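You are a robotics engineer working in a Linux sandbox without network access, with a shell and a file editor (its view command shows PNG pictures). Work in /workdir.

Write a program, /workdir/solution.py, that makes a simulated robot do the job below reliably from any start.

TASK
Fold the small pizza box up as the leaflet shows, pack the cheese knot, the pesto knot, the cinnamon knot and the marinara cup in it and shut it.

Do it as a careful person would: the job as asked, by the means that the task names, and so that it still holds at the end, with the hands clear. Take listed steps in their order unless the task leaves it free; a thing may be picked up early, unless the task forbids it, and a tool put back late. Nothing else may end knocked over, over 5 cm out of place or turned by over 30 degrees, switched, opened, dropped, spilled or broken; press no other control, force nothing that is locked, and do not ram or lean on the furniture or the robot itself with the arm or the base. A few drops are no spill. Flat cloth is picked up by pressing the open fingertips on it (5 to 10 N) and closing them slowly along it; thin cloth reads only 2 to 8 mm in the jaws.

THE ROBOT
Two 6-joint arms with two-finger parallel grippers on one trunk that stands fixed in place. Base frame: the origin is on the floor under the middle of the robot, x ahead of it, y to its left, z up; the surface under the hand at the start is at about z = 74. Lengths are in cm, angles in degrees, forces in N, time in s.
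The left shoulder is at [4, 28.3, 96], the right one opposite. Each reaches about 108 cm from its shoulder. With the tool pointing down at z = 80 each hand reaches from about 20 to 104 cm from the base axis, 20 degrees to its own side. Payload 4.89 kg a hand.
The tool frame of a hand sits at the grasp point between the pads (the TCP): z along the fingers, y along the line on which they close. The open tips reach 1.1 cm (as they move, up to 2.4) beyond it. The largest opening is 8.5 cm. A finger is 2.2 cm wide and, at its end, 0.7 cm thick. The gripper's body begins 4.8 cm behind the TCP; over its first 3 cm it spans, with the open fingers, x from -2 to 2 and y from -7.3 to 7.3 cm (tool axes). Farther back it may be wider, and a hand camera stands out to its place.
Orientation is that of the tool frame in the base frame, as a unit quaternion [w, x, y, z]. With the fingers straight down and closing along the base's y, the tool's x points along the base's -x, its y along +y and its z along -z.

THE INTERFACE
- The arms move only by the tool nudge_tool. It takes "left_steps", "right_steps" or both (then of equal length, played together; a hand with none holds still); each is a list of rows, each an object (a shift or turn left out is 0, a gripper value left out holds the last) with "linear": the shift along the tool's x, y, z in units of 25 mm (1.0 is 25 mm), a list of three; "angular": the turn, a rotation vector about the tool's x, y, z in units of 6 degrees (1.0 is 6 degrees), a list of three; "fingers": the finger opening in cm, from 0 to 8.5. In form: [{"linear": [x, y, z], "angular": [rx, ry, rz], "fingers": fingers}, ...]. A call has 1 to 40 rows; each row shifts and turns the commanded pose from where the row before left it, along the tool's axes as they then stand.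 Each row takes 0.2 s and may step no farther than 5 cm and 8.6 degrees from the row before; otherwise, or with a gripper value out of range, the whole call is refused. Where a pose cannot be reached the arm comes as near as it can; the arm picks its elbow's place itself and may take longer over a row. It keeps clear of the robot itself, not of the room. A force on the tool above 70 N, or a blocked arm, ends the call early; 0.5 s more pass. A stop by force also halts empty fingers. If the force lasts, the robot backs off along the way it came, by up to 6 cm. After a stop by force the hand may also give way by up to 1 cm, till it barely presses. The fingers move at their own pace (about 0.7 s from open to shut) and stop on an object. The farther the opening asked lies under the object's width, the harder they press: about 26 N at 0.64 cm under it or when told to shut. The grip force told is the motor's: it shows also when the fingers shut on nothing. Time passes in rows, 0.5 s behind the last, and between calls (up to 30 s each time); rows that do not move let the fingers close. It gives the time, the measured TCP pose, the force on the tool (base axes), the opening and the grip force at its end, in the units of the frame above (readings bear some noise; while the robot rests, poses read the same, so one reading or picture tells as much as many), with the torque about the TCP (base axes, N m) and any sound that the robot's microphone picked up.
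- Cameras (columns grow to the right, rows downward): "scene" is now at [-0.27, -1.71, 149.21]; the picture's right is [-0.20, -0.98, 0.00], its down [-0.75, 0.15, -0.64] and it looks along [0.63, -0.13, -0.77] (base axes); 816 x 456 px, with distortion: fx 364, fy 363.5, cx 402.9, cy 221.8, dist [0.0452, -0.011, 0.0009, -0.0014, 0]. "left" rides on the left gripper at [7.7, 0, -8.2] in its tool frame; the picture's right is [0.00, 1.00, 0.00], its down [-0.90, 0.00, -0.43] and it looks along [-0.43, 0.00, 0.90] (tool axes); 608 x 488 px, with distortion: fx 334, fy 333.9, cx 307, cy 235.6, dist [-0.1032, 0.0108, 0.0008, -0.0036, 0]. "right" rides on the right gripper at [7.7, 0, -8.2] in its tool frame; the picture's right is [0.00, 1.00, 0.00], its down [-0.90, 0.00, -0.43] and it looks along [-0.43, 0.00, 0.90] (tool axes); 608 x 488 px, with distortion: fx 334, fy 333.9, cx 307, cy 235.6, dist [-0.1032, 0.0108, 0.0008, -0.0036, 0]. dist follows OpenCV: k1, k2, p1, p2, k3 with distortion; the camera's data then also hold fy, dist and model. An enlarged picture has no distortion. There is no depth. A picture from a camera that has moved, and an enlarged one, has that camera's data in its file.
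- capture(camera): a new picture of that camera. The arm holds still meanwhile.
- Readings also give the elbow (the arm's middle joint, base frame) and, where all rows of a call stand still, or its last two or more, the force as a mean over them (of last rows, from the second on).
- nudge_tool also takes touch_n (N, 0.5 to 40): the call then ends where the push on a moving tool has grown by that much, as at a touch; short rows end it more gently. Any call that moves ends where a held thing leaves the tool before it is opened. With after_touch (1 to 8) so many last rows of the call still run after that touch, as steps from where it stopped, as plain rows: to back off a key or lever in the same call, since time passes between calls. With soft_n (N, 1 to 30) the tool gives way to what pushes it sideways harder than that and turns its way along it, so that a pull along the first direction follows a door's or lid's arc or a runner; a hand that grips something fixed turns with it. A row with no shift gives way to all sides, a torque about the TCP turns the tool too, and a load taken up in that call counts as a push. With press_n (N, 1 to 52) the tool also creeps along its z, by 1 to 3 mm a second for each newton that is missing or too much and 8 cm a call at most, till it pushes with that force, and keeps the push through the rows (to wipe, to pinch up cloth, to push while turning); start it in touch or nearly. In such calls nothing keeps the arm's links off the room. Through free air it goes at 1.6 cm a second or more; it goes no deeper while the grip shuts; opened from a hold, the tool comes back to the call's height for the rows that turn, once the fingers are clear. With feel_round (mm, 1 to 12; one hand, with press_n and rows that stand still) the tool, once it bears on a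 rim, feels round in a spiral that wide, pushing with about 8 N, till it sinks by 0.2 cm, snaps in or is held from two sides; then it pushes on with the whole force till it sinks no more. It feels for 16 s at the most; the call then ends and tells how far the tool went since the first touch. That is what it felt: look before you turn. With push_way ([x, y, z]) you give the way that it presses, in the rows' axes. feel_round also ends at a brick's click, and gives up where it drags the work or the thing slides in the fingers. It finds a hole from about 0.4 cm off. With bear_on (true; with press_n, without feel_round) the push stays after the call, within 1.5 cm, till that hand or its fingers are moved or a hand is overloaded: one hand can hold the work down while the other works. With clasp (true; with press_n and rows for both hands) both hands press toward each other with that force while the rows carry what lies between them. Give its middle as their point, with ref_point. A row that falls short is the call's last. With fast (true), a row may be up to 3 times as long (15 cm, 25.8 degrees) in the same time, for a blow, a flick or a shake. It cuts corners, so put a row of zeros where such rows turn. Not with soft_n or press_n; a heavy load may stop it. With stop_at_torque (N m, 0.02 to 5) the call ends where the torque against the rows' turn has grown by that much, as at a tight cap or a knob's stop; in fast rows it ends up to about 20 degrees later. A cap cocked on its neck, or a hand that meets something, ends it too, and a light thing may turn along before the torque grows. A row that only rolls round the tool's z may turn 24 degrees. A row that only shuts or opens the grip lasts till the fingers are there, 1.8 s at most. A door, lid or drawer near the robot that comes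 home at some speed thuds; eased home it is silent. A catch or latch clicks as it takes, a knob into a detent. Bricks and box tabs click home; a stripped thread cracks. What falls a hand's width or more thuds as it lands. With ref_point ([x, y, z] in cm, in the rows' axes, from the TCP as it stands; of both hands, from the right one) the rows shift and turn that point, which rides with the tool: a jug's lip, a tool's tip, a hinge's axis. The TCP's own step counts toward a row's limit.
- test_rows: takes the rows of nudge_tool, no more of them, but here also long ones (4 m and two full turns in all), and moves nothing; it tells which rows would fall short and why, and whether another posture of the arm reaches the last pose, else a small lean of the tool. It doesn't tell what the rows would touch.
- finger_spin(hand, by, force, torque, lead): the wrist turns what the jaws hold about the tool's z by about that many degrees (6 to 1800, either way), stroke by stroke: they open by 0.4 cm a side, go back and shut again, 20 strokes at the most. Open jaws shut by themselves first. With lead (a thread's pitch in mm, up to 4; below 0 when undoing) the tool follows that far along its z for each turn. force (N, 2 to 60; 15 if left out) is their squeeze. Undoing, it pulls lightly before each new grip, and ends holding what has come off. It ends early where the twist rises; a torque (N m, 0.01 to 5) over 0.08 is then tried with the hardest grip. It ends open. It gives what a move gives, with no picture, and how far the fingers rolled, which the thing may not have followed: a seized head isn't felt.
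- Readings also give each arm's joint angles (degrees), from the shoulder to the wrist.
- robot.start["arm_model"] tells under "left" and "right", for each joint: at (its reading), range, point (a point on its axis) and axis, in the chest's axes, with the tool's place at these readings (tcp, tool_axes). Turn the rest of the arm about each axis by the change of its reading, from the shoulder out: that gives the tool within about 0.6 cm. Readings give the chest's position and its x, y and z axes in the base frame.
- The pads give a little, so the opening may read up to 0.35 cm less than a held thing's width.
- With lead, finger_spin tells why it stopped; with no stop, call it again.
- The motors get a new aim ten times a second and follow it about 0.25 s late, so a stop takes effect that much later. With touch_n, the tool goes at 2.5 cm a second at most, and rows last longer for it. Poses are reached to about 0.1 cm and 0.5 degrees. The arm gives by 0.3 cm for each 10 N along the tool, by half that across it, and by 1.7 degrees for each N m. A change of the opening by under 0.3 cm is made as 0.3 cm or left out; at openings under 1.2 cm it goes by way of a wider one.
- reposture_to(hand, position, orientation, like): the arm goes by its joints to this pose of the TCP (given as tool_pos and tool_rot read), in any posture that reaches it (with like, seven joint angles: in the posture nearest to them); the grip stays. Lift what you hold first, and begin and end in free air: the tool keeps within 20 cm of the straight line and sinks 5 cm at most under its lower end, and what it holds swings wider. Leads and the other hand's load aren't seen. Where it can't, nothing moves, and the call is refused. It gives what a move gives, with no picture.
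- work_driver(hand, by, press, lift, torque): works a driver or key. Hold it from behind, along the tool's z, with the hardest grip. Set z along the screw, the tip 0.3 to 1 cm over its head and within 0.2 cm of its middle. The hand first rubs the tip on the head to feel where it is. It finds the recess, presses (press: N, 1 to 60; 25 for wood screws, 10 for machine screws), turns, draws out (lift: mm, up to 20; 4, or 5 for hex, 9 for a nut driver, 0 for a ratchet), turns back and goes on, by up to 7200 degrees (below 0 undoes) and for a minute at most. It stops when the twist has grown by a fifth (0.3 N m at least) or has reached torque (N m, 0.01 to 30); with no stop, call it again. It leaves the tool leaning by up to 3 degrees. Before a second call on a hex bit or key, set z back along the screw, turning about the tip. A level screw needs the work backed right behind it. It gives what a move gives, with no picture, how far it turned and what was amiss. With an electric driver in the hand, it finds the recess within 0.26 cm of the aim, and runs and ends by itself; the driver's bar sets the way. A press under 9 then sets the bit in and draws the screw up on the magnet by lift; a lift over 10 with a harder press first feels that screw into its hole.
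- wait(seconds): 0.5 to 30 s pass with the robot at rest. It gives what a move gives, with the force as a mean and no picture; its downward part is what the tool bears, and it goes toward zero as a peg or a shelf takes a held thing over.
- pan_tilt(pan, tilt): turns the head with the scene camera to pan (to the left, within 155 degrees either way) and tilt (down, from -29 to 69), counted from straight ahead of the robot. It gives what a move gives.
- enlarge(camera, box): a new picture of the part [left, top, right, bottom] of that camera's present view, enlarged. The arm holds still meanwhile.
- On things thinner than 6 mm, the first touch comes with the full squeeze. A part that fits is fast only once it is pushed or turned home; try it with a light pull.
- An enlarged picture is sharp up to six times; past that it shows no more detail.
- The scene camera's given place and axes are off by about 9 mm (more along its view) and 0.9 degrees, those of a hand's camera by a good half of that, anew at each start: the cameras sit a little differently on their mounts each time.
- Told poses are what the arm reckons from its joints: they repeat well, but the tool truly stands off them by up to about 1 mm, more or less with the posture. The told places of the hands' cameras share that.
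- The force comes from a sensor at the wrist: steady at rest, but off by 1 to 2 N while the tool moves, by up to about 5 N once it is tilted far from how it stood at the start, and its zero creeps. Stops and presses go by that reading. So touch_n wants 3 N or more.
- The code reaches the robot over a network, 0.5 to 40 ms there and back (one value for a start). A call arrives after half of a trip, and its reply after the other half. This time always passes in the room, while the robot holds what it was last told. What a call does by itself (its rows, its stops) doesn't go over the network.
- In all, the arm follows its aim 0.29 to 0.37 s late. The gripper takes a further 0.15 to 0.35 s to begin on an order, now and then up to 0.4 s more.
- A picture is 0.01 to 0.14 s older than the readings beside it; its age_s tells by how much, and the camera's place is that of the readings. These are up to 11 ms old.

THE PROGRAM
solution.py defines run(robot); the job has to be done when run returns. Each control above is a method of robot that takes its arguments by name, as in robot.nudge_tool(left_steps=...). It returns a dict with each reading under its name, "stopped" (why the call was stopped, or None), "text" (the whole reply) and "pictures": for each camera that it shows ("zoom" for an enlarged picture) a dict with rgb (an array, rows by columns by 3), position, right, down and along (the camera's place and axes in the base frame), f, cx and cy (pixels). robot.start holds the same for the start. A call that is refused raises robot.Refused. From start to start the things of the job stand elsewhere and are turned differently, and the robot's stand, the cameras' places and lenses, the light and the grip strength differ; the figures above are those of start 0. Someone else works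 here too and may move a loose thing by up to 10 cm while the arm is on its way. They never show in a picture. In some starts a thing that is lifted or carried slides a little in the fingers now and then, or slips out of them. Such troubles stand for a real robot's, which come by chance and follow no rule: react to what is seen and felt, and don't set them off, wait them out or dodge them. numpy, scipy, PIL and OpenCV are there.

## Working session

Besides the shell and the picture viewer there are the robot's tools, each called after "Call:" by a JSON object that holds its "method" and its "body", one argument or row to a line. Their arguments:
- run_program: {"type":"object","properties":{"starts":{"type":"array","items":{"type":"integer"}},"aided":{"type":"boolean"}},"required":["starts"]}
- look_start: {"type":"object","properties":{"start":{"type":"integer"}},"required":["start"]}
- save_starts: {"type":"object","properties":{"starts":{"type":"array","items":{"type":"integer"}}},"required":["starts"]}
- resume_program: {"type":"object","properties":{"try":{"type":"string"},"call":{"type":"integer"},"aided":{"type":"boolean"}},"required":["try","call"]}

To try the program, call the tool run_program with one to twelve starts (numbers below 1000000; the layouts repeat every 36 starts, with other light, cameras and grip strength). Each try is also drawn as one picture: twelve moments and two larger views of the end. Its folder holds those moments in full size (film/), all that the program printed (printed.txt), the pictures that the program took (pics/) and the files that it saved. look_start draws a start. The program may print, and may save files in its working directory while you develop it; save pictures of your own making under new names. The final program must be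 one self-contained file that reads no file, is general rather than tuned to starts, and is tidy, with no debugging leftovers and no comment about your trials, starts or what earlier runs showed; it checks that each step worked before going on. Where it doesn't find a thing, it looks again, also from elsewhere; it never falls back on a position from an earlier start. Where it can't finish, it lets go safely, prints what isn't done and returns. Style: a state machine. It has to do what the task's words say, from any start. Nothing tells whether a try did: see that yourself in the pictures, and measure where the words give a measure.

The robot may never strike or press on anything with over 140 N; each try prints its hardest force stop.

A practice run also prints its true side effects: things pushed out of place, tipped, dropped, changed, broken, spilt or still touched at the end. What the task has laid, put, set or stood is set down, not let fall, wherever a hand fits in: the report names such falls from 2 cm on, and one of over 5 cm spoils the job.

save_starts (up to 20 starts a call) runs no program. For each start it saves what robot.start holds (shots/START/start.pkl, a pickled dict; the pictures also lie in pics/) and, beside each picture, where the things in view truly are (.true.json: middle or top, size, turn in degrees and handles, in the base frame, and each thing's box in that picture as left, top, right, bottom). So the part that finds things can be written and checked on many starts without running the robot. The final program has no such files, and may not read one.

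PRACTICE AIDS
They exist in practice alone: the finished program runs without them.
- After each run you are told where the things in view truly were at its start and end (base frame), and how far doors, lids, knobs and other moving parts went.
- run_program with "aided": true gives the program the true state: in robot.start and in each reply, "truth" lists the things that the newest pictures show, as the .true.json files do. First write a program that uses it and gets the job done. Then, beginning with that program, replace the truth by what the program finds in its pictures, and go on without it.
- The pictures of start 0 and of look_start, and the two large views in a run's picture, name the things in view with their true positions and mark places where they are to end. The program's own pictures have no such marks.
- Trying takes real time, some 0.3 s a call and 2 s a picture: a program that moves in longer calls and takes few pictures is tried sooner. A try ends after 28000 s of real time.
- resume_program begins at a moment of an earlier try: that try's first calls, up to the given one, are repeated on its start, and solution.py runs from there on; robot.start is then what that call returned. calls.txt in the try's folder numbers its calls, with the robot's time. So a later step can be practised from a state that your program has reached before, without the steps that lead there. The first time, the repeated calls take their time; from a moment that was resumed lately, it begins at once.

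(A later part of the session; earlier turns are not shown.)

```bash
cd /workdir && cat src/c_see.py
```

```text
# ------------------------------------------------------------------------------------ seeing

GRID_LOW, GRID_SIZE, CELL = A([0.0, -140.0]), (290, 460), 0.5
GRID = GRID_LOW + CELL * np.moveaxis(np.indices(GRID_SIZE), 0, -1)


class Camera:
    """What is known of one hand camera: how it sits off its told place, and its colours."""

    def __init__(self):
        self.offset = np.zeros(6)
        self.card = A([0.18, -0.34])
        self.table = A([0.0, -0.02])


class View:
    """One picture of a hand camera; colours are kept as log(R/G), log(B/G) and log brightness."""

    def __init__(self, picture, camera, obstructions=()):
        self.camera = camera
        self.told = A(picture['position'], float)
        self.told_axes = A([picture[k] for k in ('right', 'down', 'along')], float).T
        self.focal = A([picture['f'], picture.get('fy', picture['f'])])
        self.middle = A([picture['cx'], picture['cy']])
        self.dist = picture.get('dist', np.zeros(5))
        rgb = np.log(cv2.GaussianBlur(picture['rgb'].astype(np.float32), (0, 0), 0.9) + 3)
        self.colour = np.dstack([rgb[..., 0] - rgb[..., 1], rgb[..., 2] - rgb[..., 1], rgb.mean(2)])
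        top = rgb.max(2)
        dark = (top < np.percentile(top, 80) - 0.85) & (norm(self.colour[..., :2]) < 0.3)
        parts, _ = ndimage.label(cv2.morphologyEx(dark.astype(np.uint8), cv2.MORPH_OPEN, np.ones((7, 7))))
        hidden = ((parts > 0) & (np.bincount(parts.ravel())[parts] > 2500)).astype(np.uint8)
        for centre, radius in obstructions:
            depth = (centre - self.told) @ self.told_axes[:, 2]
            if depth > max(radius, 0.6 * norm(centre - self.told)):
                size = radius * self.focal[0] * norm(centre - self.told) / depth ** 2
                cv2.circle(hidden, [int(k) for k in self.project(centre)], int(size), 1, -1)
        self.seen = 1 - cv2.dilate(hidden, np.ones((7, 7))).astype(np.float32)

    @property
    def eye(self):
        return self.told + self.told_axes @ self.camera.offset[:3]

    def project(self, points, offset=None):
        offset = self.camera.offset if offset is None else offset
        p = (points - self.told) @ self.told_axes - offset[:3]
        p = p - np.cross(np.radians(offset[3:]), p)
        depth = np.maximum(p[..., 2], 1e-3)
        x, y = p[..., 0] / depth, p[..., 1] / depth
        r2 = np.minimum(x * x + y * y, 2.2)
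        k1, k2, p1, p2, k3 = self.dist
        gain = 1 + r2 * (k1 + r2 * (k2 + r2 * k3))
        xy = np.stack([x * gain + (2 * p1 * x * y + p2 * (r2 + 2 * x * x)) * (r2 < 2.2),
                       y * gain + (2 * p2 * x * y + p1 * (r2 + 2 * y * y)) * (r2 < 2.2)], -1)
        return self.middle + self.focal * np.clip(xy, -9, 9)

    @staticmethod
    def read(image, pixels):
        flat = pixels.astype(np.float32).reshape(-1, pixels.shape[-2], 2)
        return cv2.remap(image, flat, None, cv2.INTER_LINEAR).reshape(pixels.shape[:-1] + image.shape[2:])

    def from_above(self, image, height=0.0):
        """An image of this view laid on the map's grid, at a height over the table."""
        return self.read(image, self.project(np.dstack([GRID, np.full(GRID_SIZE, TABLE + height)])))

    def card(self):
        """How much each pixel looks like card, from 0 to 1."""
        off = (self.colour[..., :2] - self.camera.card) / (0.17, 0.2)
        return np.exp(-dot(off, off) ** 1.5 * 0.7).astype(np.float32)


def edge_samples(spacing=0.6):
    """Points along the outline of every flat panel: panel number, point, way along the edge."""
    rows = []
    for number, panel in enumerate(BLANK.values()):
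        for a, b in zip(panel.outline, np.roll(panel.outline, -1, 0)):
            count = int(norm(b - a) / spacing)
            rows += [[number, *(a + (b - a) * (k + 0.5) / count), *unit(b - a)] for k in range(count)]
    rows = A(rows)
    return rows[:, 0].astype(int), rows[:, 1:4], rows[:, 4:]


EDGE_PANEL, EDGE_POINT, EDGE_WAY = edge_samples()


class Edges:
    """The edges of the box as one view should show them."""

    def __init__(self, box, view):
        R = A([frame[0] for frame in box.frames.values()])[EDGE_PANEL]
        self.panel, self.flat = EDGE_PANEL, EDGE_POINT
        points, way = self.points(box), np.einsum('nij,nj->ni', R, EDGE_WAY)
        outward = unit(np.cross(way, points - view.eye))
        outward *= np.sign(dot(outward, np.cross(way, R[..., 2])))[:, None]
        self.flat = EDGE_POINT + np.outer(np.sign(dot(outward, R[..., 2])), UP * CARD / 2)
        points = self.points(box)
        pixels = view.project(points)
        own = np.arange(len(BLANK))[:, None] == EDGE_PANEL
        front = np.where(own, np.inf, box.pierced(view.eye, points - 0.1 * outward)).min(0)
        keep = (front > 1 - 0.5 / norm(points - view.eye)) & (view.read(view.seen, pixels) > 0.99)
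        tangent = unit(view.project(points + 0.2 * way) - pixels)
        normal = tangent[:, ::-1] * (1, -1)
        normal *= np.sign(dot(normal, view.project(points + 0.2 * outward) - pixels))[:, None]
        behind = np.minimum(box.pierced(view.eye, points + 0.25 * outward).min(0),
                            box.pierced(view.eye, points + 0.7 * outward).min(0))
        self.rim = np.isinf(behind)[keep]
        self.panel, self.flat, self.pixels, self.normal = (
            each[keep] for each in (self.panel, self.flat, pixels, normal))

    def points(self, box):
        R, t = (A(each)[self.panel] for each in zip(*box.frames.values()))
        return np.einsum('nij,nj->ni', R, self.flat) + t

    def match(self, view, card, reach):
        """How far out along its normal each rim sample finds the card's rim, and how plainly."""
        steps = np.arange(-reach - 3, reach + 3.1, 0.5)
        line = self.pixels[:, None] + steps[:, None] * self.normal[:, None]
        cardness, seen = view.read(card, line), view.read(view.seen, line) > 0.99
        fall = (cardness[:, :-12] - cardness[:, 12:]) * seen[:, :-12] * seen[:, 12:]
        colour = view.read(view.colour, line)[..., :2]
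        slope = norm(colour[:, 8:-4] - colour[:, 4:-8]) * (fall > 0.35)
        weight = slope * np.exp(-0.5 * (steps[6:-6] / reach) ** 2)
        near = abs(np.arange(slope.shape[1]) - weight.argmax(1)[:, None]) <= 4
        peak = np.maximum(slope - 0.6 * (slope * near).max(1, keepdims=True), 0) * near
        found = self.rim & (peak.sum(1) > 0)
        return peak @ steps[6:-6] / (peak.sum(1) + 1e-9), found


def fit_box(views, box, loose=None, slide=(1.0, 3.0), calibrate=False, reaches=(12, 8, 5, 3, 3)):
    """Fit the box's pose, the `loose` folds and, if asked, the cameras to the rims in the views.

    `loose` and `slide` tell how far off the folds and the pose may be. Gives the box, the share
    of the rim that was found in place, and the uncertainty that is left in each figure.
    """
    loose = loose or {}
    cameras = list({id(view.camera): view.camera for view in views}.values()) * calibrate
    first = np.concatenate([box.pose, [box.folds[name] for name in loose]] + [np.zeros(6)] * len(cameras))
    spread = np.r_[slide[0], slide[0], slide[1], list(loose.values()), [0.5] * 6 * len(cameras)]
    size = 3 + len(loose)
    state = np.concatenate([first[:size]] + [camera.offset for camera in cameras])
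    cards = [view.card() for view in views]

    def build(values):
        return Box(values[:3], {**box.folds, **dict(zip(loose, values[3:size]))})

    for reach in reaches:
        now = build(state)
        nudged = [build(state + 0.01 * step) for step in np.eye(len(state))[:size]]
        slopes, misses, expected = [], [], 0
        for view, card in zip(views, cards):
            edges = Edges(now, view)
            if not edges.rim.any():
                continue
            miss, found = edges.match(view, card, reach)
            moved = [view.project(edges.points(each)) for each in nudged]
            for camera in cameras:
                moved += [view.project(edges.points(now), camera.offset + 0.01 * step)
                          if camera is view.camera else edges.pixels for step in np.eye(6)]
            slopes.append((dot(A(moved) - edges.pixels, edges.normal).T / 0.01)[found])
            misses.append(miss[found])
            expected += edges.rim.sum()
        if not expected:
            return box, 0.0, spread[:size]
        J, miss, change = np.concatenate(slopes), np.concatenate(misses), np.zeros(len(state))
        for scale in (reach, reach / 2, reach / 3, reach / 3):
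            weight = 0.1 / (1 + ((miss - J @ change) / scale) ** 2) ** 2
            normal = J.T @ (J * weight[:, None]) + np.diag(spread ** -2.0)
            change = np.linalg.solve(normal, J.T @ (weight * miss) + (first - state) / spread ** 2)
        state = state + change
        for k, camera in enumerate(cameras):
            camera.offset = state[size + 6 * k:size + 6 * k + 6]
    share = (abs(miss - J @ change) < 2).sum() / max(expected, 25)
    return build(state), share, np.sqrt(np.diag(np.linalg.inv(normal)))[:size]


def search_box(views, box, turn=180, shift=np.inf):
    """Slide and turn the box's silhouette over the views; gives the best pose and its score."""
    seen = sum(view.from_above(view.seen) for view in views)
    card = sum(view.from_above((2 * view.card() - 1) * view.seen) for view in views)
    card = (card / np.maximum(seen, 1)).astype(np.float32)[::2, ::2]
    eye, cells = views[0].eye, GRID[::2, ::2]
    best = (-np.inf, box)
    for yaw in box.pose[2] + np.arange(-turn, turn, 3.0):
        turned, shape = box.at([*box.pose[:2], yaw]), np.zeros((101, 101), np.uint8)
        for name in BLANK:
            ray = turned.corners(name) - eye
            shadow = (eye + ray * (TABLE - eye[2]) / np.minimum(ray[:, 2:], -5) - turned.origin)[:, 1::-1]
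            cv2.fillConvexPoly(shape, np.round((shadow + 50) * 16).astype(np.int32), 1, shift=4)
        kernel = (2.0 * shape - cv2.dilate(shape, np.ones((7, 7)))) / shape.sum()
        score = cv2.filter2D(card, -1, kernel.astype(np.float32), borderType=cv2.BORDER_CONSTANT)
        score[norm(cells - box.pose[:2]) > shift] = -np.inf
        where = np.unravel_index(score.argmax(), score.shape)
        if score[where] > best[0]:
            best = (score[where], turned.at([*cells[where], wrap(yaw)]))
    return best[1], best[0]


def measure_box(views, box, names, loose):
    """The box as the views show it, where it may have moved and the named folds may be anything."""
    cards = [((2 * view.card() - 1) * view.seen)[::2, ::2] for view in views]

    def likeness(guess):
        total = 0
        for view, card in zip(views, cards):
            shape = np.zeros(card.shape, np.uint8)
            for name in BLANK:
                cv2.fillConvexPoly(shape, np.round(view.project(guess.corners(name)) * 8).astype(np.int32), 1, shift=4)
            total += card[shape > 0].sum()
        return total

    for lost in (False, True):
        guess = search_box(views, box, turn=45, shift=20)[0] if lost else box
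        guess = guess.at(fit_box(views, guess, {**loose, **dict.fromkeys(names, 10)}, slide=(2, 5))[0].pose)
        for name in names * 2:
            guess = max((guess.folded({name: fold}) for fold in [guess.folds[name], *range(0, 130, 5)]), key=likeness)
        guess, share, _ = fit_box(views, guess, {**loose, **dict.fromkeys(names, 10)}, reaches=(8, 5, 3, 3))
        if share > 0.6:
            return guess
    return None
```

```bash
cd /workdir && cat src/b_arm.py src/d_room.py
```

```text
# ---------------------------------------------------------------------------------- the arms

TIP = 2.37
HAND_BALLS = A([
    [0, 0, 1.3, 1.1], [0, 0, -0.6, 1.3], [0, 1.2, -2.8, 1.7], [0, -1.2, -2.8, 1.7],
    [0, 3, -5.2, 2], [0, -3, -5.2, 2], [0, 4.3, -7.2, 2.1], [0, -4.3, -7.2, 2.1],
    [0, 0, -8.5, 3.8], [0, 0, -12, 4.3], [8.2, 0, -9.2, 2.2], [5.5, 0, -11, 1.5],
    [-5, 0, -11, 2.2], [0, 0, -16.5, 4.2], [0, 0, -20.5, 4.2], [0, 0, -24, 4.8], [0, 0, -27, 4.5]])
SPREAD = A([0.5, -0.5, 0.42, -0.42, 0.28, -0.28, 0.15, -0.15] + [0] * 9)
RADII = np.r_[HAND_BALLS[:, 3], 4.5, 4.5, 4.5, 4.3, 4.5, 4.5, 4.2, 4.2, 4.4, 4.8, 5.5, 6.5,
              6.5, 6.5, 5.5, 5.5, 5.5, 5.5, 7]


def tip_length(opening):
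    """How far the fingertips reach beyond the TCP."""
    return float(np.interp(opening, [2, 3.5, 5, 6.5, 7.5, 8.5], [TIP, 2.28, 2.08, 1.72, 1.42, 1.05]))


def hand_balls(p, R, opening=0):
    centres = HAND_BALLS[:, :3] + np.outer(SPREAD * opening, Y)
    return p[..., None, :] + centres @ np.swapaxes(R, -1, -2)


def ball_gap(a, b, some=slice(None)):
    """The gap between two arms, each given as its row of balls, of which `some` are looked at."""
    a, b = a[..., some, :], b[..., some, :]
    square = dot(a, a)[..., :, None] + dot(b, b)[..., None, :] - 2 * a @ np.swapaxes(b, -1, -2)
    return (np.sqrt(np.maximum(square, 0)) - RADII[some, None] - RADII[some]).min((-1, -2))


class Arm:
    """Closed-form kinematics of one arm with its elbow up, and its shape as a row of balls."""
    UPPER, FORE, OFFSET, LINK, TOOL = 42.5, 39.2, 13.4, 10.0, 24.2
    LIMITS = A([[-170, 170], [-95, 112], [2, 170], [-66, 273], [20, 160], [-175, 175]])

    def __init__(self, hand):
        self.side = 1 if hand == 'left' else -1
        self.base = A([6.0, 42 * self.side, 96])

    def plane(self, q1):
        c, s = np.cos(q1), np.sin(q1)
        return np.stack([c, -self.side * s, 0 * c], -1), np.stack([-s, -self.side * c, 0 * c], -1)

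    def solve(self, p, R):
        """Joint angles for tool poses, and how much slack each leaves (below 0: out of reach)."""
        z = R[..., 2]
        wrist = p - self.TOOL * z - self.base
        radius = np.maximum(norm(wrist[..., :2]), self.OFFSET + 1e-3)
        q1 = np.arctan2(-self.side * wrist[..., 1], wrist[..., 0]) - np.arcsin(self.OFFSET / radius)
        u, v = self.plane(q1)
        pitch = np.arctan2(dot(z, u), -z[..., 2])
        q5 = np.arccos(np.clip(dot(z, v), -1, 1))
        out = dot(wrist, u) - self.LINK * np.cos(pitch)
        up = wrist[..., 2] - self.LINK * np.sin(pitch)
        span = np.hypot(out, up)
        q3 = np.arccos(np.clip((span ** 2 - self.UPPER ** 2 - self.FORE ** 2)
                               / (2 * self.UPPER * self.FORE), -1, 1))
        q2 = np.arctan2(out, up) - np.arctan2(self.FORE * np.sin(q3),
                                              self.UPPER + self.FORE * np.cos(q3))
        w = u * np.cos(pitch)[..., None] + UP * np.sin(pitch)[..., None]
        q6 = np.arctan2(-self.side * dot(R[..., 1], w), -dot(R[..., 0], w))
        q = np.degrees(np.stack([q1, q2, q3, pitch + q2 + q3, q5, q6], -1))
        within = np.minimum(q - self.LIMITS[:, 0], self.LIMITS[:, 1] - q).min(-1)
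        reach = np.min([self.UPPER + self.FORE - span, span - 14.8, radius - 22], 0)
        return q, np.where(reach < 0, reach, np.minimum(reach, within / 3))

    def chain(self, q):
        q1, q2, q3, q4, q5, q6 = np.moveaxis(np.radians(q)[..., None], -2, 0)
        u, v = self.plane(q1[..., 0])
        elbow = self.base + self.UPPER * (u * np.sin(q2) + UP * np.cos(q2))
        fore = elbow + self.FORE * (u * np.sin(q2 + q3) + UP * np.cos(q2 + q3))
        pitch = q4 - q2 - q3
        w = u * np.cos(pitch) + UP * np.sin(pitch)
        z = (u * np.sin(pitch) - UP * np.cos(pitch)) * np.sin(q5) + v * np.cos(q5)
        x = -w * np.cos(q6) + np.cross(z, w) * np.sin(q6) * self.side
        wrist = fore + self.OFFSET * v + self.LINK * w
        links = [wrist - k * w for k in (5, 10, 13)] + [fore + k * v for k in (6.5, 0, -2)]
        links += [fore + (elbow - fore) * k / 6 for k in range(1, 7)] + [elbow + 7 * v]
        links += [elbow + 13.8 * v + (self.base - elbow) * k / 5 for k in range(6)]
        return wrist + self.TOOL * z, np.stack([x, np.cross(z, x), z], -1), np.stack(links, -2)

    def balls(self, q, opening=0):
        p, R, links = self.chain(q)
        return np.concatenate([hand_balls(p, R, opening), links], -2)


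ARMS = {hand: Arm(hand) for hand in HANDS}


# ---------------------------------------------------------------------------------- the table

THINGS = ('cheese knot', 'pesto knot', 'cinnamon knot', 'marinara cup')


def footprint(box, grow=0.0):
    """The map cells under the box."""
    mask = np.zeros(GRID_SIZE, np.uint8)
    for name in BLANK:
        cells = (box.corners(name)[:, 1::-1] - GRID_LOW[::-1]) / CELL
        cv2.fillConvexPoly(mask, np.round(cells).astype(np.int32), 1)
    return depth_in(mask == 0) <= grow


def depth_in(mask):
    """How far inside the mask each cell lies; below 0 outside it."""
    if mask.all() or not mask.any():
        return np.full(mask.shape, 99.0 if mask.any() else -99.0)
    return CELL * (ndimage.distance_transform_edt(mask) - ndimage.distance_transform_edt(~mask))


def learn_colours(views, box):
    """Take each camera's colours of card and table from the flat blank and its surroundings."""
    on, around = footprint(box, -1.5), footprint(box, 7) & ~footprint(box, 2)
    for camera in {view.camera for view in views}:
        laid = [(view.from_above(view.colour)[..., :2], view.from_above(view.seen) > 0.99)
                for view in views if view.camera is camera]
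        card = np.concatenate([colour[on & seen] for colour, seen in laid])
        table = np.concatenate([colour[around & seen] for colour, seen in laid])
        if len(card) > 500:
            camera.card = np.median(card, 0)
            camera.table = camera.card + (-0.18, 0.32)
            grey = table[norm(table - camera.table) < 0.12]
            if len(grey) > 200:
                camera.table = np.median(grey, 0)


def ground_in(view, blank):
    """Which cells a view shows as bare table top (or mat), as the floor below, and at all."""
    smooth = cv2.GaussianBlur(view.colour, (0, 0), 1.5)
    light = cv2.GaussianBlur(view.colour[..., 2], (0, 0), 0.8)
    rough = view.from_above(cv2.morphologyEx(light, cv2.MORPH_GRADIENT, np.ones((5, 5))))
    tint = view.from_above(smooth)[..., :2] - view.camera.table
    seen = (view.from_above(view.seen) > 0.99) & (norm(GRID - view.eye[:2]) < 1.5 * (view.eye[2] - TABLE))
    grey = seen & (norm(tint) < 0.1) & (tint[..., 0] - tint[..., 1] < 0.085) & (rough < 0.13)
    mat = ndimage.binary_opening(seen & (tint[..., 0] < -0.3), iterations=2)
    known = ndimage.binary_dilation(mat, iterations=3) | blank
    parts, _ = ndimage.label(ndimage.binary_opening(grey | known, iterations=2))
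    sizes = np.bincount(parts.ravel())
    joined = np.isin(parts, parts[blank]) | (sizes[parts] * CELL ** 2 > 900)
    floor = seen & (tint[..., 0] > 0.28) & (tint[..., 1] > -0.35) & ~blank
    return joined & (parts > 0) & (grey | mat), floor, seen


def best_rectangle(votes):
    """The turned rectangle on the map that holds the most votes, as a mask."""
    centre = (np.argwhere(votes > 0).mean(0) * CELL + GRID_LOW)
    steps = np.arange(-120, 120.0)
    plane = np.stack(np.meshgrid(steps, steps, indexing='ij'), -1)

    def best_at(yaw):
        cells = (centre + plane @ rot(UP, yaw)[:2, :2].T - GRID_LOW) / CELL
        turned = View.read(votes, cells[..., ::-1]) - 1e-3
        limits = [[100, 140], [100, 140]]
        for axis in (0, 1, 0, 1, 0, 1):
            total = np.cumsum(turned.take(range(*limits[1 - axis]), 1 - axis).sum(1 - axis))
            end = (total - np.minimum.accumulate(total)).argmax()
            begin = total[:end + 1].argmin()
            limits[axis] = [begin + 1, max(end + 1, begin + 2)]
        return total[end] - total[begin], yaw, limits

    _, yaw, _ = max(best_at(yaw) for yaw in np.arange(0, 90, 3.0))
    _, yaw, limits = max(best_at(yaw + more) for more in np.arange(-2.5, 2.6, 0.5))
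    along = (GRID - centre) @ rot(UP, yaw)[:2, :2] - steps[0] + 0.5
    return ((along > A(limits)[:, 0]) & (along < A(limits)[:, 1])).all(-1)


def blobs(likeness, least, most):
    """The middles of the round patches of a map whose area lies between two bounds."""
    parts, count = ndimage.label(ndimage.binary_opening(ndimage.binary_fill_holes(likeness > 0.5)))
    found = []
    for number, window in enumerate(ndimage.find_objects(parts), 1):
        window = tuple(slice(max(0, each.start - 1), each.stop + 1) for each in window)
        part = parts[window] == number
        weight = np.maximum(likeness[window], ndimage.binary_erosion(part)) * ndimage.binary_dilation(part)
        if least < weight.sum() * CELL ** 2 < most:
            middle = (GRID[window] * weight[..., None]).sum((0, 1)) / weight.sum()
            if norm(GRID[window][part] - middle).max() < 3.4:
                found.append(middle)
    return found


def doughy(colour):
    """How much colours, taken against the table's, look like a knot."""
    return np.clip((-colour[..., 1] - 0.42) / 0.12, 0, 1) * (colour[..., 0] > -0.1)


def find_things(view):
    """The knots and cups that a view shows, as (middle, colour) and as middles."""
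    colour = cv2.GaussianBlur(view.colour, (0, 0), 0.8) - np.r_[view.camera.table, 0].astype(np.float32)
    seen = ndimage.binary_erosion(view.from_above(view.seen, 2) > 0.99, iterations=5)
    seen &= norm(GRID - view.eye[:2]) < view.eye[2] - TABLE
    low, high = view.from_above(colour, 1.7), view.from_above(colour, 3.05)
    red = np.clip((high[..., 0] + high[..., 1] - 0.06) / 0.1, 0, 1) * (high[..., 0] > 0.1)

    def cell(middle):
        return tuple(np.round((middle - GRID_LOW) / CELL).astype(int))

    knots = [(middle, np.median(low[norm(GRID - middle) < 1.5], 0))
             for middle in blobs(doughy(low), 8, 24) if seen[cell(middle)]]
    return knots, [middle for middle in blobs(red, 12, 30)
                   if seen[cell(middle)] and red[abs(norm(GRID - middle) - 4.2) < 0.6].mean() < 0.15]


def name_things(knots, cups):
    """Tell apart three knots and a cup that stand together: the reddest, then the brightest."""
    for cup in sorted(cups, key=lambda cup: sum(norm(knot[0] - cup) for knot in knots)):
        near = [knot for knot in knots if norm(knot[0] - cup) < 22]
        if len(near) == 3:
            near.sort(key=lambda knot: knot[1][0])
            pesto, cheese = sorted(near[:2], key=lambda knot: knot[1][2])
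            return dict(zip(THINGS, (cheese[0], pesto[0], near[2][0], cup)))
    return None


def tray_under(things):
    """The map cells of the square tray on which the things stand two by two."""
    places = A(list(things.values()))
    offsets = (places - places.mean(0)) @ (1, 1j)
    yaw = np.degrees(np.angle((offsets ** 4).sum())) / 4 + 45
    return (abs((GRID - places.mean(0)) @ rot(UP, yaw)[:2, :2]) < 9.7).all(-1)


class Room:
    """The table top and what stands on it, as maps of distances."""
    TALL, LOW = 28.0, 3.5

    def __init__(self):
        self.maps = np.full(GRID_SIZE + (3,), 99, np.float32)
        self.maps[..., 1] = 31 - GRID[..., 0]

    def chart(self, views, box, tray):
        """Until this is done, tall things are taken to stand everywhere ahead of the robot."""
        blank = footprint(box, 1.5)
        bare, floor, seen = np.any([ground_in(view, blank) for view in views], 0)
        top = best_rectangle(np.where(bare & ~floor, 1, -1.0 * (floor & ~bare)).astype(np.float32))
        free = ndimage.binary_closing(bare | blank | (depth_in(tray) > -3), iterations=4)
        tall = ndimage.binary_opening(seen & ~free & (depth_in(top) > 2.5), iterations=5)
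        self.maps[..., 0], self.maps[..., 1] = depth_in(top), -depth_in(tall)
        self.set_tray(tray)

    def set_tray(self, tray):
        self.maps[..., 2] = -depth_in(tray) - 0.5

    def lookup(self, points):
        """At each point: how far it is inside the table's edge, from tall things and from the tray."""
        cells = np.round((points[..., :2] - GRID_LOW) / CELL).astype(int)
        cells = np.clip(cells, 0, A(GRID_SIZE) - 1)
        return np.moveaxis(self.maps[cells[..., 0], cells[..., 1]], -1, 0)

    def clearance(self, balls):
        """How far an arm stays off the table and the things on it; the fingers may touch the table."""
        _, tall, low = self.lookup(balls)
        height = balls[..., 2] - TABLE
        gap = np.minimum(*(np.where((away > 0) & (over > 0), np.hypot(away, over), np.maximum(away, over))
                           for away, over in ((tall, height - self.TALL), (low, height - self.LOW))))
        gap[..., 4:] = np.minimum(gap[..., 4:], height[..., 4:] + 1)
        return (gap - RADII).min(-1)
```

```bash
cd /workdir && cat src/e_plan.py
```

```text
# ---------------------------------------------------------------------------------- planning

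SIDES = ('right side', 'left side')
EARS = ('right front ear', 'left front ear', 'right back ear', 'left back ear')
FRONT = ('front wall', 'wall top', 'inner wall')
WINGS = ('right wing', 'left wing')
CREASED = dict(zip(FRONT, (50, 56, 22)))
WALLED = dict.fromkeys(SIDES + EARS + FRONT, 90)
FOLDED = {**WALLED, **dict.fromkeys(WINGS, 92), 'flap': 68}
OVERFOLD = {**dict.fromkeys(SIDES + EARS, 166), **dict.fromkeys(WINGS, 161), 'flap': 124}
BULKY = [6, 7, 9, 10, 12, 16, 19, 21, 24]
HOVER = 12.0
SLOTS = A([(3.4, 3.6), (-3.4, 3.6), (3.4, -3.2), (-3.4, -3.2)])

Stance = namedtuple('Stance', 'margin worker work hold')
Reach = namedtuple('Reach', 'margin hand first then')


def hovering(tip, R=down(0)):
    """Where a fingertip waits before it comes down along its own axis."""
    return tip + R[:, 2] / R[2, 2] * max(HOVER - tip[2], 5)


def width(name):
    """How far a panel reaches out from its crease."""
    panel = BLANK[name]
    return ((panel.outline - panel.hinge) @ heading(panel.out)).max()


def rate_poses(room, hand, p, R, opening=0):
    """The margin that each row of tool poses leaves an arm, and the arm's shape at each pose."""
    q, slack = ARMS[hand].solve(p, R)
    margin = np.where(abs(np.diff(q[..., 5])).max(-1, initial=0) > 180, -9, slack.min(-1))
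    balls = np.zeros(p.shape[:-1] + (len(RADII), 3))
    reached = margin > 0
    if reached.any():
        balls[reached] = ARMS[hand].balls(q[reached], opening)
        margin[reached] = np.minimum(margin[reached], room.clearance(balls[reached]).min(-1))
    return margin, balls


class Ways:
    """Several ways for one hand to do its part, each a row of (fingertip, orientation)."""

    def __init__(self, ways, costs=None, opening=0):
        self.ways, self.opening = ways, opening
        self.costs = np.zeros(len(ways)) if costs is None else A(costs)
        self.R = A([[R for _, R in way] for way in ways])
        self.tips = A([[tip for tip, _ in way] for way in ways], float)
        self.p = self.tips - self.R[..., 2] * TIP

    def rate(self, room, hand, box):
        return rate_poses(room, hand, box.world(self.p), box.axes @ self.R, self.opening)


def holds(points, states):
    """Ways to press a closed, leaning hand on one of the points, clear of the box in all states."""
    ways, costs = [], []
    for point, lean, toward, spin in product(points, (20, 30, 42, 54), range(0, 360, 30), (180, 0)):
        R = down(toward + spin, lean, toward)
        tip = A([*point, CARD + 1.1 * sin(lean)])
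        ways.append([(tip, R), (hovering(tip, R), R)])
        costs.append(0.03 * lean + 1.5 * (lean > 45) + 0.1 * norm(A(point) - points[0]))
    found = Ways(ways)
    balls = hand_balls(found.p[:, 0], found.R[:, 0])[:, 2:] + UP * TABLE
    gap = np.min([Box(folds=state).distance(balls) for state in states] + [balls[..., 2] - TABLE], 0)
    gap = (gap - HAND_BALLS[2:, 3]).min(1)
    keep = np.flatnonzero(gap > 0.6)
    return Ways([ways[k] for k in keep], [costs[k] + max(0, 1.5 - gap[k]) for k in keep])


class Task:
    """A step for two hands: one works while the other holds the box down.

    `support` lists (x, y, depth): points that have to lie so far inside the table's edge.
    """

    def __init__(self, name, state, work, hold, support):
        self.name, self.work, self.hold, self.support = name, work, hold, A(support, float)
        self.outline = Box(folds=state).outline()

    def margin(self, room, box):
        return self.stance(room, box).margin

    def stance(self, room, box):
        """The best choice of hands and ways with the box where it is."""
        best = Stance(-9, None, None, None)
        room_left = (room.lookup(box.world(self.support * (1, 1, 0)))[0] - self.support[:, 2]).min()
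        room_left = min(room_left, room.lookup(box.world(self.outline))[1:].min() + 0.5, 3)
        top = -np.inf
        for hand in HANDS if room_left > 0 else ():
            work, working = self.work.rate(room, hand, box)
            if work.max() <= 0:
                continue
            hold, holding = self.hold.rate(room, OTHER[hand], box)
            hold = np.minimum(hold, room.lookup(box.world(self.hold.tips[:, 0]))[0] - 3)
            ways, usable = np.flatnonzero(work > 0), np.flatnonzero(hold > 0)
            if not len(usable):
                continue
            margins = np.minimum(np.minimum(work[ways, None], hold[usable]), room_left)
            costs = self.work.costs[ways, None] + self.hold.costs[usable]
            margins = np.minimum(margins, ball_gap(working[ways, None, -1], holding[usable, 0], BULKY) - 1)
            for k in np.argsort(-worth(margins, costs), axis=None)[:16]:
                i, j = np.unravel_index(k, margins.shape)
                if worth(margins[i, j], costs[i, j]) <= top:
                    break
                poses, holder = working[ways[i]], holding[usable[j]]
                margin = min(margins[i, j], ball_gap(poses, holder[0]).min() - 1,
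                             ball_gap(poses[[0, -1]], holder[1]).min() - 1)
                if worth(margin, costs[i, j]) > top:
                    top = worth(margin, costs[i, j])
                    best = Stance(margin, hand, self.work.ways[ways[i]], self.hold.ways[usable[j]])
        return best


def worth(margin, cost):
    return margin + 2 * np.minimum(margin, 1.5) - 0.5 * cost


def over_path(name, top, shift):
    """A fingertip's way from a panel's free edge up and over its crease, drifting along the crease."""
    panel, reach, path = BLANK[name], width(name), []
    for fold in np.linspace(10, top, 26):
        if fold < 90:
            early = max(0, 1 - fold / 57)
            out, up = reach * cos(fold) - 0.8 * early, max(0.1, reach * sin(fold) - 1.2 + 0.6 * early)
        else:
            out, up = (reach - 1.2) * cos(fold), (reach - 1.2) * sin(fold) + CARD / 2 * (1 - cos(fold))
        path.append(panel.hinge * (1, 1, 0) + heading(panel.out) * (out + CARD / 2 * sin(fold) + 1.1)
                    + heading(panel.out + 90) * shift + UP * up)
    return path


def flap_task(name, state, done, points, shifts):
    """Folding up a panel that lies flat on the table."""
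    panel, top = BLANK[name], OVERFOLD[name]
    start, ways = panel.hinge * (1, 1, 0) + heading(panel.out) * (width(name) + 2), []
    for shift in shifts:
        over = over_path(name, top, shift)
        ways += [[(tip, down(panel.out + spin)) for tip in (hovering(start), start, over[12], over[-1])]
                 for spin in (0, 180)]
    work = Ways(ways, np.repeat(np.abs(shifts), 2) * 0.1)
    hold = holds(points, [done, {**done, name: top}])
    return Task(name, state, work, hold, [(*start[:2], 2), (*points[0], 4), (0, 3, 6)])


def ear_path(name, R, top):
    """A fingertip's sweep round an ear's upright crease."""
    sx, sy = np.sign(BLANK[name].hinge[:2])
    path = []
    for fold in np.r_[-50, np.linspace(-30, top, 19)]:
        along, behind = A([-sx * sin(fold), sy * cos(fold), 0]), A([sx * cos(fold), sy * sin(fold), 0])
        finger = CARD / 2 + 1.1 * abs(R[:, 0] @ behind) + 0.7 * abs(R[:, 1] @ behind)
        path.append(A([sx * 9.15, sy * 9.35, 2.2]) + 3.8 * along + behind * (finger + max(0, -fold) / 23))
    return path


def side_push(name, R):
    """A fingertip's way that sets the side wall next to an ear upright again."""
    sx, sy = np.sign(BLANK[name].hinge[:2])
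    finger = 1.1 * abs(R[0, 0]) + 0.7 * abs(R[0, 1])
    return [A([sx * (x + finger), sy * y, 4.1]) for x, y in ((11, 12), (11, 6.5), (8.95, 6.5), (10.5, 6.5))]


def ear_task(name):
    ways = []
    for yaw in (0, 90, 180, 270):
        path = ear_path(name, down(yaw), OVERFOLD[name])
        ways.append([(tip, down(yaw)) for tip in [hovering(path[0])] + path[::6] + [hovering(path[8])]])
    state, (sx, sy) = dict.fromkeys(SIDES, 90), np.sign(BLANK[name].hinge[:2])
    points = [(0, -sy), (-3 * sx, -4 * sy), (0, 6 - 18 * sy), (-4 * sx, 27)]
    hold = holds(points, [{**state, **dict.fromkeys(EARS, fold)} for fold in (0, 95)])
    return Task(name, state, Ways(ways), hold, [(0, 0, 7), (0, 6, 4), (0, -5, 4)])


def front_path(R, lean):
    """A fingertip's way that stands the front wall up and bends its inner wall over.

    On the way the hand comes to lean away from the box by `lean`.
    """
    path = []
    for fold in range(6, 91, 4):
        early = max(0, 1 - fold / 69)
        path.append(A([0, -10.75 - 10.5 * cos(fold) - CARD / 2 * sin(fold) + 0.8 * early,
                       min(8.2, 10.5 * sin(fold) - 2.3 + 1.3 * early)]))
    for tilt in range(10, 91, 10):
        crease = A([0, -9.65 + 0.75 * sin(tilt / 2), 5.2 + 0.75 * cos(tilt / 2)])
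        path.append(crease + rot(X, -tilt) @ (0, -CARD / 2, 3.3) - 1.1 * cos(tilt) * Y)
    path += list(np.linspace((0, -5.9, 5.2), (0, -6.9, 3.9), 6))
    leans = np.interp(range(len(path)), [8, 22], [0, lean])
    return [(tip + UP * 1.1 * sin(each), rot(X, each) @ R) for tip, each in zip(path, leans)]


def wall_pinch(lean, y, z):
    """Tip, tilt and opening with one finger on the front wall's top edge and one's end at y, z."""
    tilt, inner = rot(X, -lean), A([0, y, z])
    opening = (inner - (0, -9.8, 5.35)) @ tilt[:, 1]
    return inner - tilt[:, 1] * opening / 2 - tilt[:, 2] * (TIP - tip_length(opening)), tilt, opening


def crease_task():
    ways = [[((0, -22, HOVER), R), ((0, -22, 0), R), *front_path(R, lean)[12::8]]
            for lean in (0, 18) for R in (down(90), down(270))]
    state = dict.fromkeys(SIDES + EARS, 93)
    hold = holds([(0, 6), (0, 4), (0, 8)], [state])
    return Task('front wall', state, Ways(ways, [0, 0, 1, 1]), hold, [(0, -22, 2), (0, -5, 6)])


def roll_task():
    poses = (((0, -20, HOVER), 20), ((0, -20, 3.5), 20), ((0, -8, 5), 20),
             ((0, -8.5, 2.6), 0), ((0, -9.2, HOVER), 0), ((0, -9.5, 2), -30))
    ways = Ways([[(tip, rot(X, tilt) @ down(yaw)) for tip, tilt in poses] for yaw in (0, 180)], opening=3)
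    state = {**dict.fromkeys(SIDES + EARS, 93), **CREASED}
    hold = holds([(0, 6), (0, 12), (0, 18), (0, 24)], [state])
    return Task('inner wall', state, ways, hold, [(0, -10, 2), (0, -5, 6)])


def lid_point(wall, lid, along=18.35):
    """A point on the lid's middle line, for folds of the back wall and of the lid."""
    return A([0, 9.65 + 5.1 * cos(wall) + along * cos(wall + lid),
              CARD / 2 + 5.1 * sin(wall) + along * sin(wall + lid)])


def lid_arc(swing):
    """Where an upright fingertip stands behind the lid's edge to swing it up so far."""
    edge = lid_point(swing, 0)
    return edge + 1.25 * Y - UP * min(edge[2] - 0.5, np.interp(swing, [10, 45, 90], [3.5, 2.8, 3.8]))


def lid_push(swing):
    """Where the fingertip bears on the lid once the back wall stands and the lid swings on."""
    lean = np.interp(swing, [90, 130], [0, 20])
    touch = lid_point(90, swing - 90, np.interp(swing, [100, 145], [15.5, 8.5]))
    off = CARD / 2 + 1.1 * abs(sin(swing + lean))
    return touch + off * A([0, sin(swing), -cos(swing)]), down(90, lean, 90)


def flap_grip(swing, yaw):
    """Where the fingers hold the lid's flap while they lift the lid so far."""
    tilt = rot(X, 0.62 * swing)
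    return lid_point(0.62 * swing, 0.38 * swing) + 1.8 * tilt[:, 2], tilt @ down(yaw)


BEHIND_LID = A([0, 36.2, 0.6])
BACK_PUSH = down(90, 35, 90)
TUCK = down(-90, 25, -90)
ON_TABLE = [(x, y, 0) for x in (-9, 9) for y in (-9.5, 9.5)]


def lift_task():
    ways = [[(hovering(tip), R), *(flap_grip(swing, yaw) for swing in (0, 20, 35, 50, 65))]
            for yaw in (0, 180) for tip, R in [flap_grip(0, yaw)]]
    hold = holds([(0, -1), (0, 2)], [FOLDED, {**FOLDED, 'back wall': 40, 'lid': 25}])
    return Task('lift', FOLDED, Ways(ways, opening=4), hold, [(0, 0, 7), (0, 14, 2)])


def raise_task():
    way = [(tip, down(90)) for tip in (BEHIND_LID + 18 * UP, BEHIND_LID, lid_arc(45), lid_arc(90))]
    way += [(tip, BACK_PUSH) for tip in ((0, 13.9, 18), (0, 10.6, 4.5), (0, 24, 12), (0, 26, 22))]
    hold = holds([(0, -1), (0, -3)], [FOLDED, {**FOLDED, 'back wall': 60, 'lid': 40},
                                                 {**FOLDED, 'back wall': 90, 'lid': 10}])
    return Task('raise', FOLDED, Ways([way]), hold, [(0, 0, 7), (0, 9, 2)])


def shut_task():
    way = [(tip, down(90)) for tip in (BEHIND_LID + 22 * UP, BEHIND_LID, lid_arc(45), lid_arc(90))]
    way += [lid_push(swing) for swing in (128, 150, 180)]
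    hold = Ways([[(A([0, -9.3, 6.0]), TUCK), (A([0, -16, 14.0]), TUCK)]])
    return Task('shut', {**FOLDED, 'back wall': 25, 'lid': 5}, Ways([way]), hold, ON_TABLE)


def carry_path(box, source, target):
    """Where a carried thing's underside goes: low over the table and just over the box's wall."""
    line = np.linspace(source, target, 2 + int(norm(target - source) / 2))
    heights = np.arange(4.0, 26, 0.5)
    rim = A([(2.6 * cos(a), 2.6 * sin(a), z) for a in range(0, 360, 45) for z in (0, 1.5, 3)])
    points = np.dstack(np.broadcast_arrays(line[:, :1], line[:, 1:], TABLE + heights))
    clear = box.distance(points[:, :, None] + rim).min(2) > 1.0
    clear &= box.distance(points + 10 * UP) > 6.5
    lowest = heights[np.where(clear.all(1), 0, np.minimum(len(heights) - clear[:, ::-1].argmin(1), len(heights) - 1))]
    return np.c_[line, TABLE + ndimage.maximum_filter1d(lowest, 3)]


class Packing:
    """The step that puts one thing into its slot; `places` tells where all the things are."""

    def __init__(self, name, slot, places):
        self.name, self.slot, self.places = name, slot, places

    def yaws(self, room, box):
        """The turns of the hand at which the open fingers come down clear of everything else."""
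        place = self.places[self.name]
        others = A([other for name, other in self.places.items() if name != self.name])
        yaws = azimuth(others[norm(others - place).argmin()] - place) + np.arange(0, 360, 22.5)
        fingers = A([hand_balls(A([*place, TABLE + 3]), down(yaw), 7)[:8] for yaw in yaws])
        gaps = np.min([norm(fingers[:, :2, None, :2] - others).min((1, 2)) - 3.6,
                       abs(room.lookup(fingers[:, :2])[2] + 1).min(1) + 0.3,
                       (box.distance(fingers) - RADII[:8]).min(1)], 0)
        return yaws[gaps > min(gaps.max(), 2) - 0.3]

    def reach(self, room, box):
        """The best hand, with its turns for taking the thing and for setting it down."""
        place, target = self.places[self.name], box.world([*self.slot, 0])[:2]
        pairs = A([(yaw, yaw + wrap(box.pose[2] + 45 + 90 * k - yaw))
                   for yaw in self.yaws(room, box) for k in range(4)])
        pairs = pairs[abs(pairs[:, 1] - pairs[:, 0]) <= 70]
        p = A([[*place, TABLE + 13], [*place, TABLE + 9], [*(place + target) / 2, TABLE + 9],
               [*target, TABLE + 13], [*target, TABLE + 3]])
        R = A([[down(first)] * 2 + [down((first + then) / 2)] + [down(then)] * 2 for first, then in pairs])
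        best = Reach(-9, None, None, None)
        for hand in HANDS:
            margin, balls = rate_poses(room, hand, np.broadcast_to(p, R.shape[:-1]), R, 6)
            if margin.max() > 0:
                margin = np.minimum(margin, (box.distance(balls) - RADII)[..., 4:].min((1, 2)) + 1)
                margin = np.minimum(margin, 3) - abs(pairs[:, 1] - pairs[:, 0]) / 500
                if margin.max() > best.margin:
                    best = Reach(margin.max(), hand, *pairs[margin.argmax()])
        return best

    def margin(self, room, box):
        if box.folds['back wall'] < 5:
            box = box.folded({**FOLDED, 'back wall': 30, 'lid': 12})
        line = np.linspace([*self.places[self.name], TABLE + 10], box.world([*self.slot, 10]), 20)
        margin = min(room.lookup(box.world(ON_TABLE))[0].min(),
                     box.distance(line).min() - 2, box.distance(line + 6 * UP).min() - 6)
        return min(margin, self.reach(room, box).margin) if margin > 0 else margin


def make_tasks(places):
    """All steps in their order, as groups whose members may come in any order."""
    sides = [flap_task(name, {}, dict.fromkeys(SIDES, 90), [(-2.5 * sx, y) for y in (0, -3, 3)], (0, -5, 5))
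             for name, sx in zip(SIDES, (1, -1))]
    wings = [flap_task(name, WALLED, FOLDED, [(-3 * sx, y) for y in (25.5, 22, 29)], (0, -3.5, 3.5))
             for name, sx in zip(WINGS, (1, -1))]
    flap = flap_task('flap', {**FOLDED, 'flap': 0}, FOLDED, [(0, 22), (0, 19)], (0, -4, 4))
    return [sides, [ear_task(name) for name in EARS], [crease_task()], [roll_task()], wings + [flap],
            [lift_task()], [raise_task()], *([Packing(name, slot, places)] for name, slot in zip(THINGS, SLOTS)), [shut_task()]]


class Moves:
    """The poses to which the box can be slid, with the cheapest way to each."""

    def __init__(self, room, box, turning):
        steps = [np.arange(-24, 25) * 3.0, np.arange(-33, 34) * 3.0, np.arange(36 if turning else 1) * 10.0]
        poses = box.pose + np.stack(np.meshgrid(*steps, indexing='ij'), -1)
        here = np.ravel_multi_index((24, 33, 0), poses.shape[:3])
        self.poses = poses.reshape(-1, 3)
        outline = box.outline()
        hull = outline[cv2.convexHull(outline[:, :2].astype(np.float32), returnPoints=False)[:, 0]]
        outline = np.concatenate([hull + (np.roll(hull, 1, 0) - hull) * k / 3 for k in range(3)])
        free = np.full(len(self.poses), -9.0)
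        near = room.lookup(self.poses)[0] > 4
        near &= np.min([norm(self.poses[:, :2] - arm.base[:2]) for arm in ARMS.values()], 0) < 92
        near[here] = True
        for yaw in np.unique(self.poses[:, 2]):
            pick = np.flatnonzero(near & (self.poses[:, 2] == yaw))
            points = self.poses[pick, None] * (1, 1, 0) + np.r_[[(0, 5, 0)], outline] @ rot(UP, yaw).T
            inside, tall, low = room.lookup(points)
            free[pick] = np.min([inside[:, 0] - 5, tall.min(1), low.min(1), points[..., 0].min(1) - 16], 0)
        usable = (free >= min(1.5, free[here] - 0.1)).reshape(poses.shape[:3])
        index = np.arange(usable.size).reshape(usable.shape)
        links = []
        for step in A(list(np.ndindex(3, 3, 3 if turning else 1))) - (1, 1, turning):
            both = usable & np.roll(usable, step, (0, 1, 2))
            ends = index[both], np.roll(index, step, (0, 1, 2))[both]
            links.append((*ends, norm(step * (3, 3, 2.5)) * (1 + np.maximum(0, 3 - free[ends[1]])) + 1e-3))
        starts, ends, costs = (np.concatenate(each) for each in zip(*links))
        self.costs, self.before = dijkstra(sparse.csr_matrix((costs, (starts, ends)), (usable.size,) * 2),
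                                           indices=here, return_predecessors=True)
        self.coarse = (np.indices(usable.shape).sum(0) % 2 == 0) & (index % usable.shape[2] % 2 == 0)
        self.coarse = (self.coarse & (np.indices(usable.shape)[0] % 2 == 0)).ravel()

    def best(self, box, demands):
        """The way to the nearest pose that suits the first demand and as many next ones as may be."""
        reachable = np.flatnonzero(np.isfinite(self.costs))
        reachable = reachable[np.argsort(self.costs[reachable])]
        for nodes in (reachable[self.coarse[reachable]], reachable[~self.coarse[reachable]]):
            margins = A([demands[0](box.at(self.poses[node])) for node in nodes])
            if (margins > 1.5).any():
                break
        if not (margins > 0.7).any():
            return None
        keep = margins >= min(1.5, margins.max())
        nodes, margins = nodes[keep][:150], margins[keep][:150]
        for demand in demands[1:]:
            more = np.minimum(margins, [demand(box.at(self.poses[node])) for node in nodes])
            if not (more > 1.2).any():
                break
            nodes, margins = nodes[more > 1.2], more[more > 1.2]
        path = [nodes[(self.costs[nodes] - 12 * margins).argmin()]]
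        while self.before[path[-1]] >= 0:
            path.append(self.before[path[-1]])
        path = self.poses[path[::-1]]
        path[:, 2] = np.unwrap(path[:, 2], period=360)
        return path


def sliding_grips(box):
    """Where a hand may take the box to slide it, as (fingertip, orientation, cost)."""
    walls = [(A([9.15 * sx, y, 3]), 90, X) for name, sx in zip(SIDES, (1, -1)) if box.folds[name] > 70
             for y in (0, -3)]
    walls += [(A([x, -9.25, 3]), 0, Y) for x in (0, -3, 3) if box.folds['inner wall'] > 70]
    if walls:
        return [(tip, rot(across, lean) @ down(yaw + spin), abs(lean) / 20 + abs(tip[:2]).min() / 10)
                for tip, yaw, across in walls for spin in (0, 180) for lean in (0, -25, 25)]
    return [(A([0, 6, CARD + 1.1 * sin(lean)]), down(toward + 180, lean, toward), lean / 20)
            for lean in (0, 20, 40) for toward in range(0, 360, 30)]


def plan_slide(room, box, path):
    """The hand and grip that follow most of a path of box poses, and the tool's poses along it."""
    axes = A([rot(UP, yaw) for yaw in path[:, 2]])
    origins = np.c_[path[:, :2], np.full(len(path), TABLE)]
    best = (0, None, None, None)
    for tip, R, cost in sliding_grips(box):
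        p = origins + axes @ (tip - R[:, 2] * TIP)
        if (box.distance(hand_balls(p[0], axes[0] @ R, 3)) - HAND_BALLS[:, 3])[4:].min() < 0.5:
            continue
        for hand in HANDS:
            margin, _ = rate_poses(room, hand, np.stack([p, p - 10 * axes @ R[:, 2]], 1),
                                   np.stack([axes @ R] * 2, 1), 3)
            roll = ARMS[hand].solve(p, axes @ R)[0][:, 5]
            fine = (margin > 0.7) & (abs(np.diff(roll, prepend=roll[0])) < 90)
            count = np.argmin(np.r_[fine, False])
            if count > 1 and count - cost + min(margin[:count].min(), 3) / 3 > best[0]:
                best = (count - cost + min(margin[:count].min(), 3) / 3, hand, p[:count], axes[:count] @ R)
    return best[1:]
```

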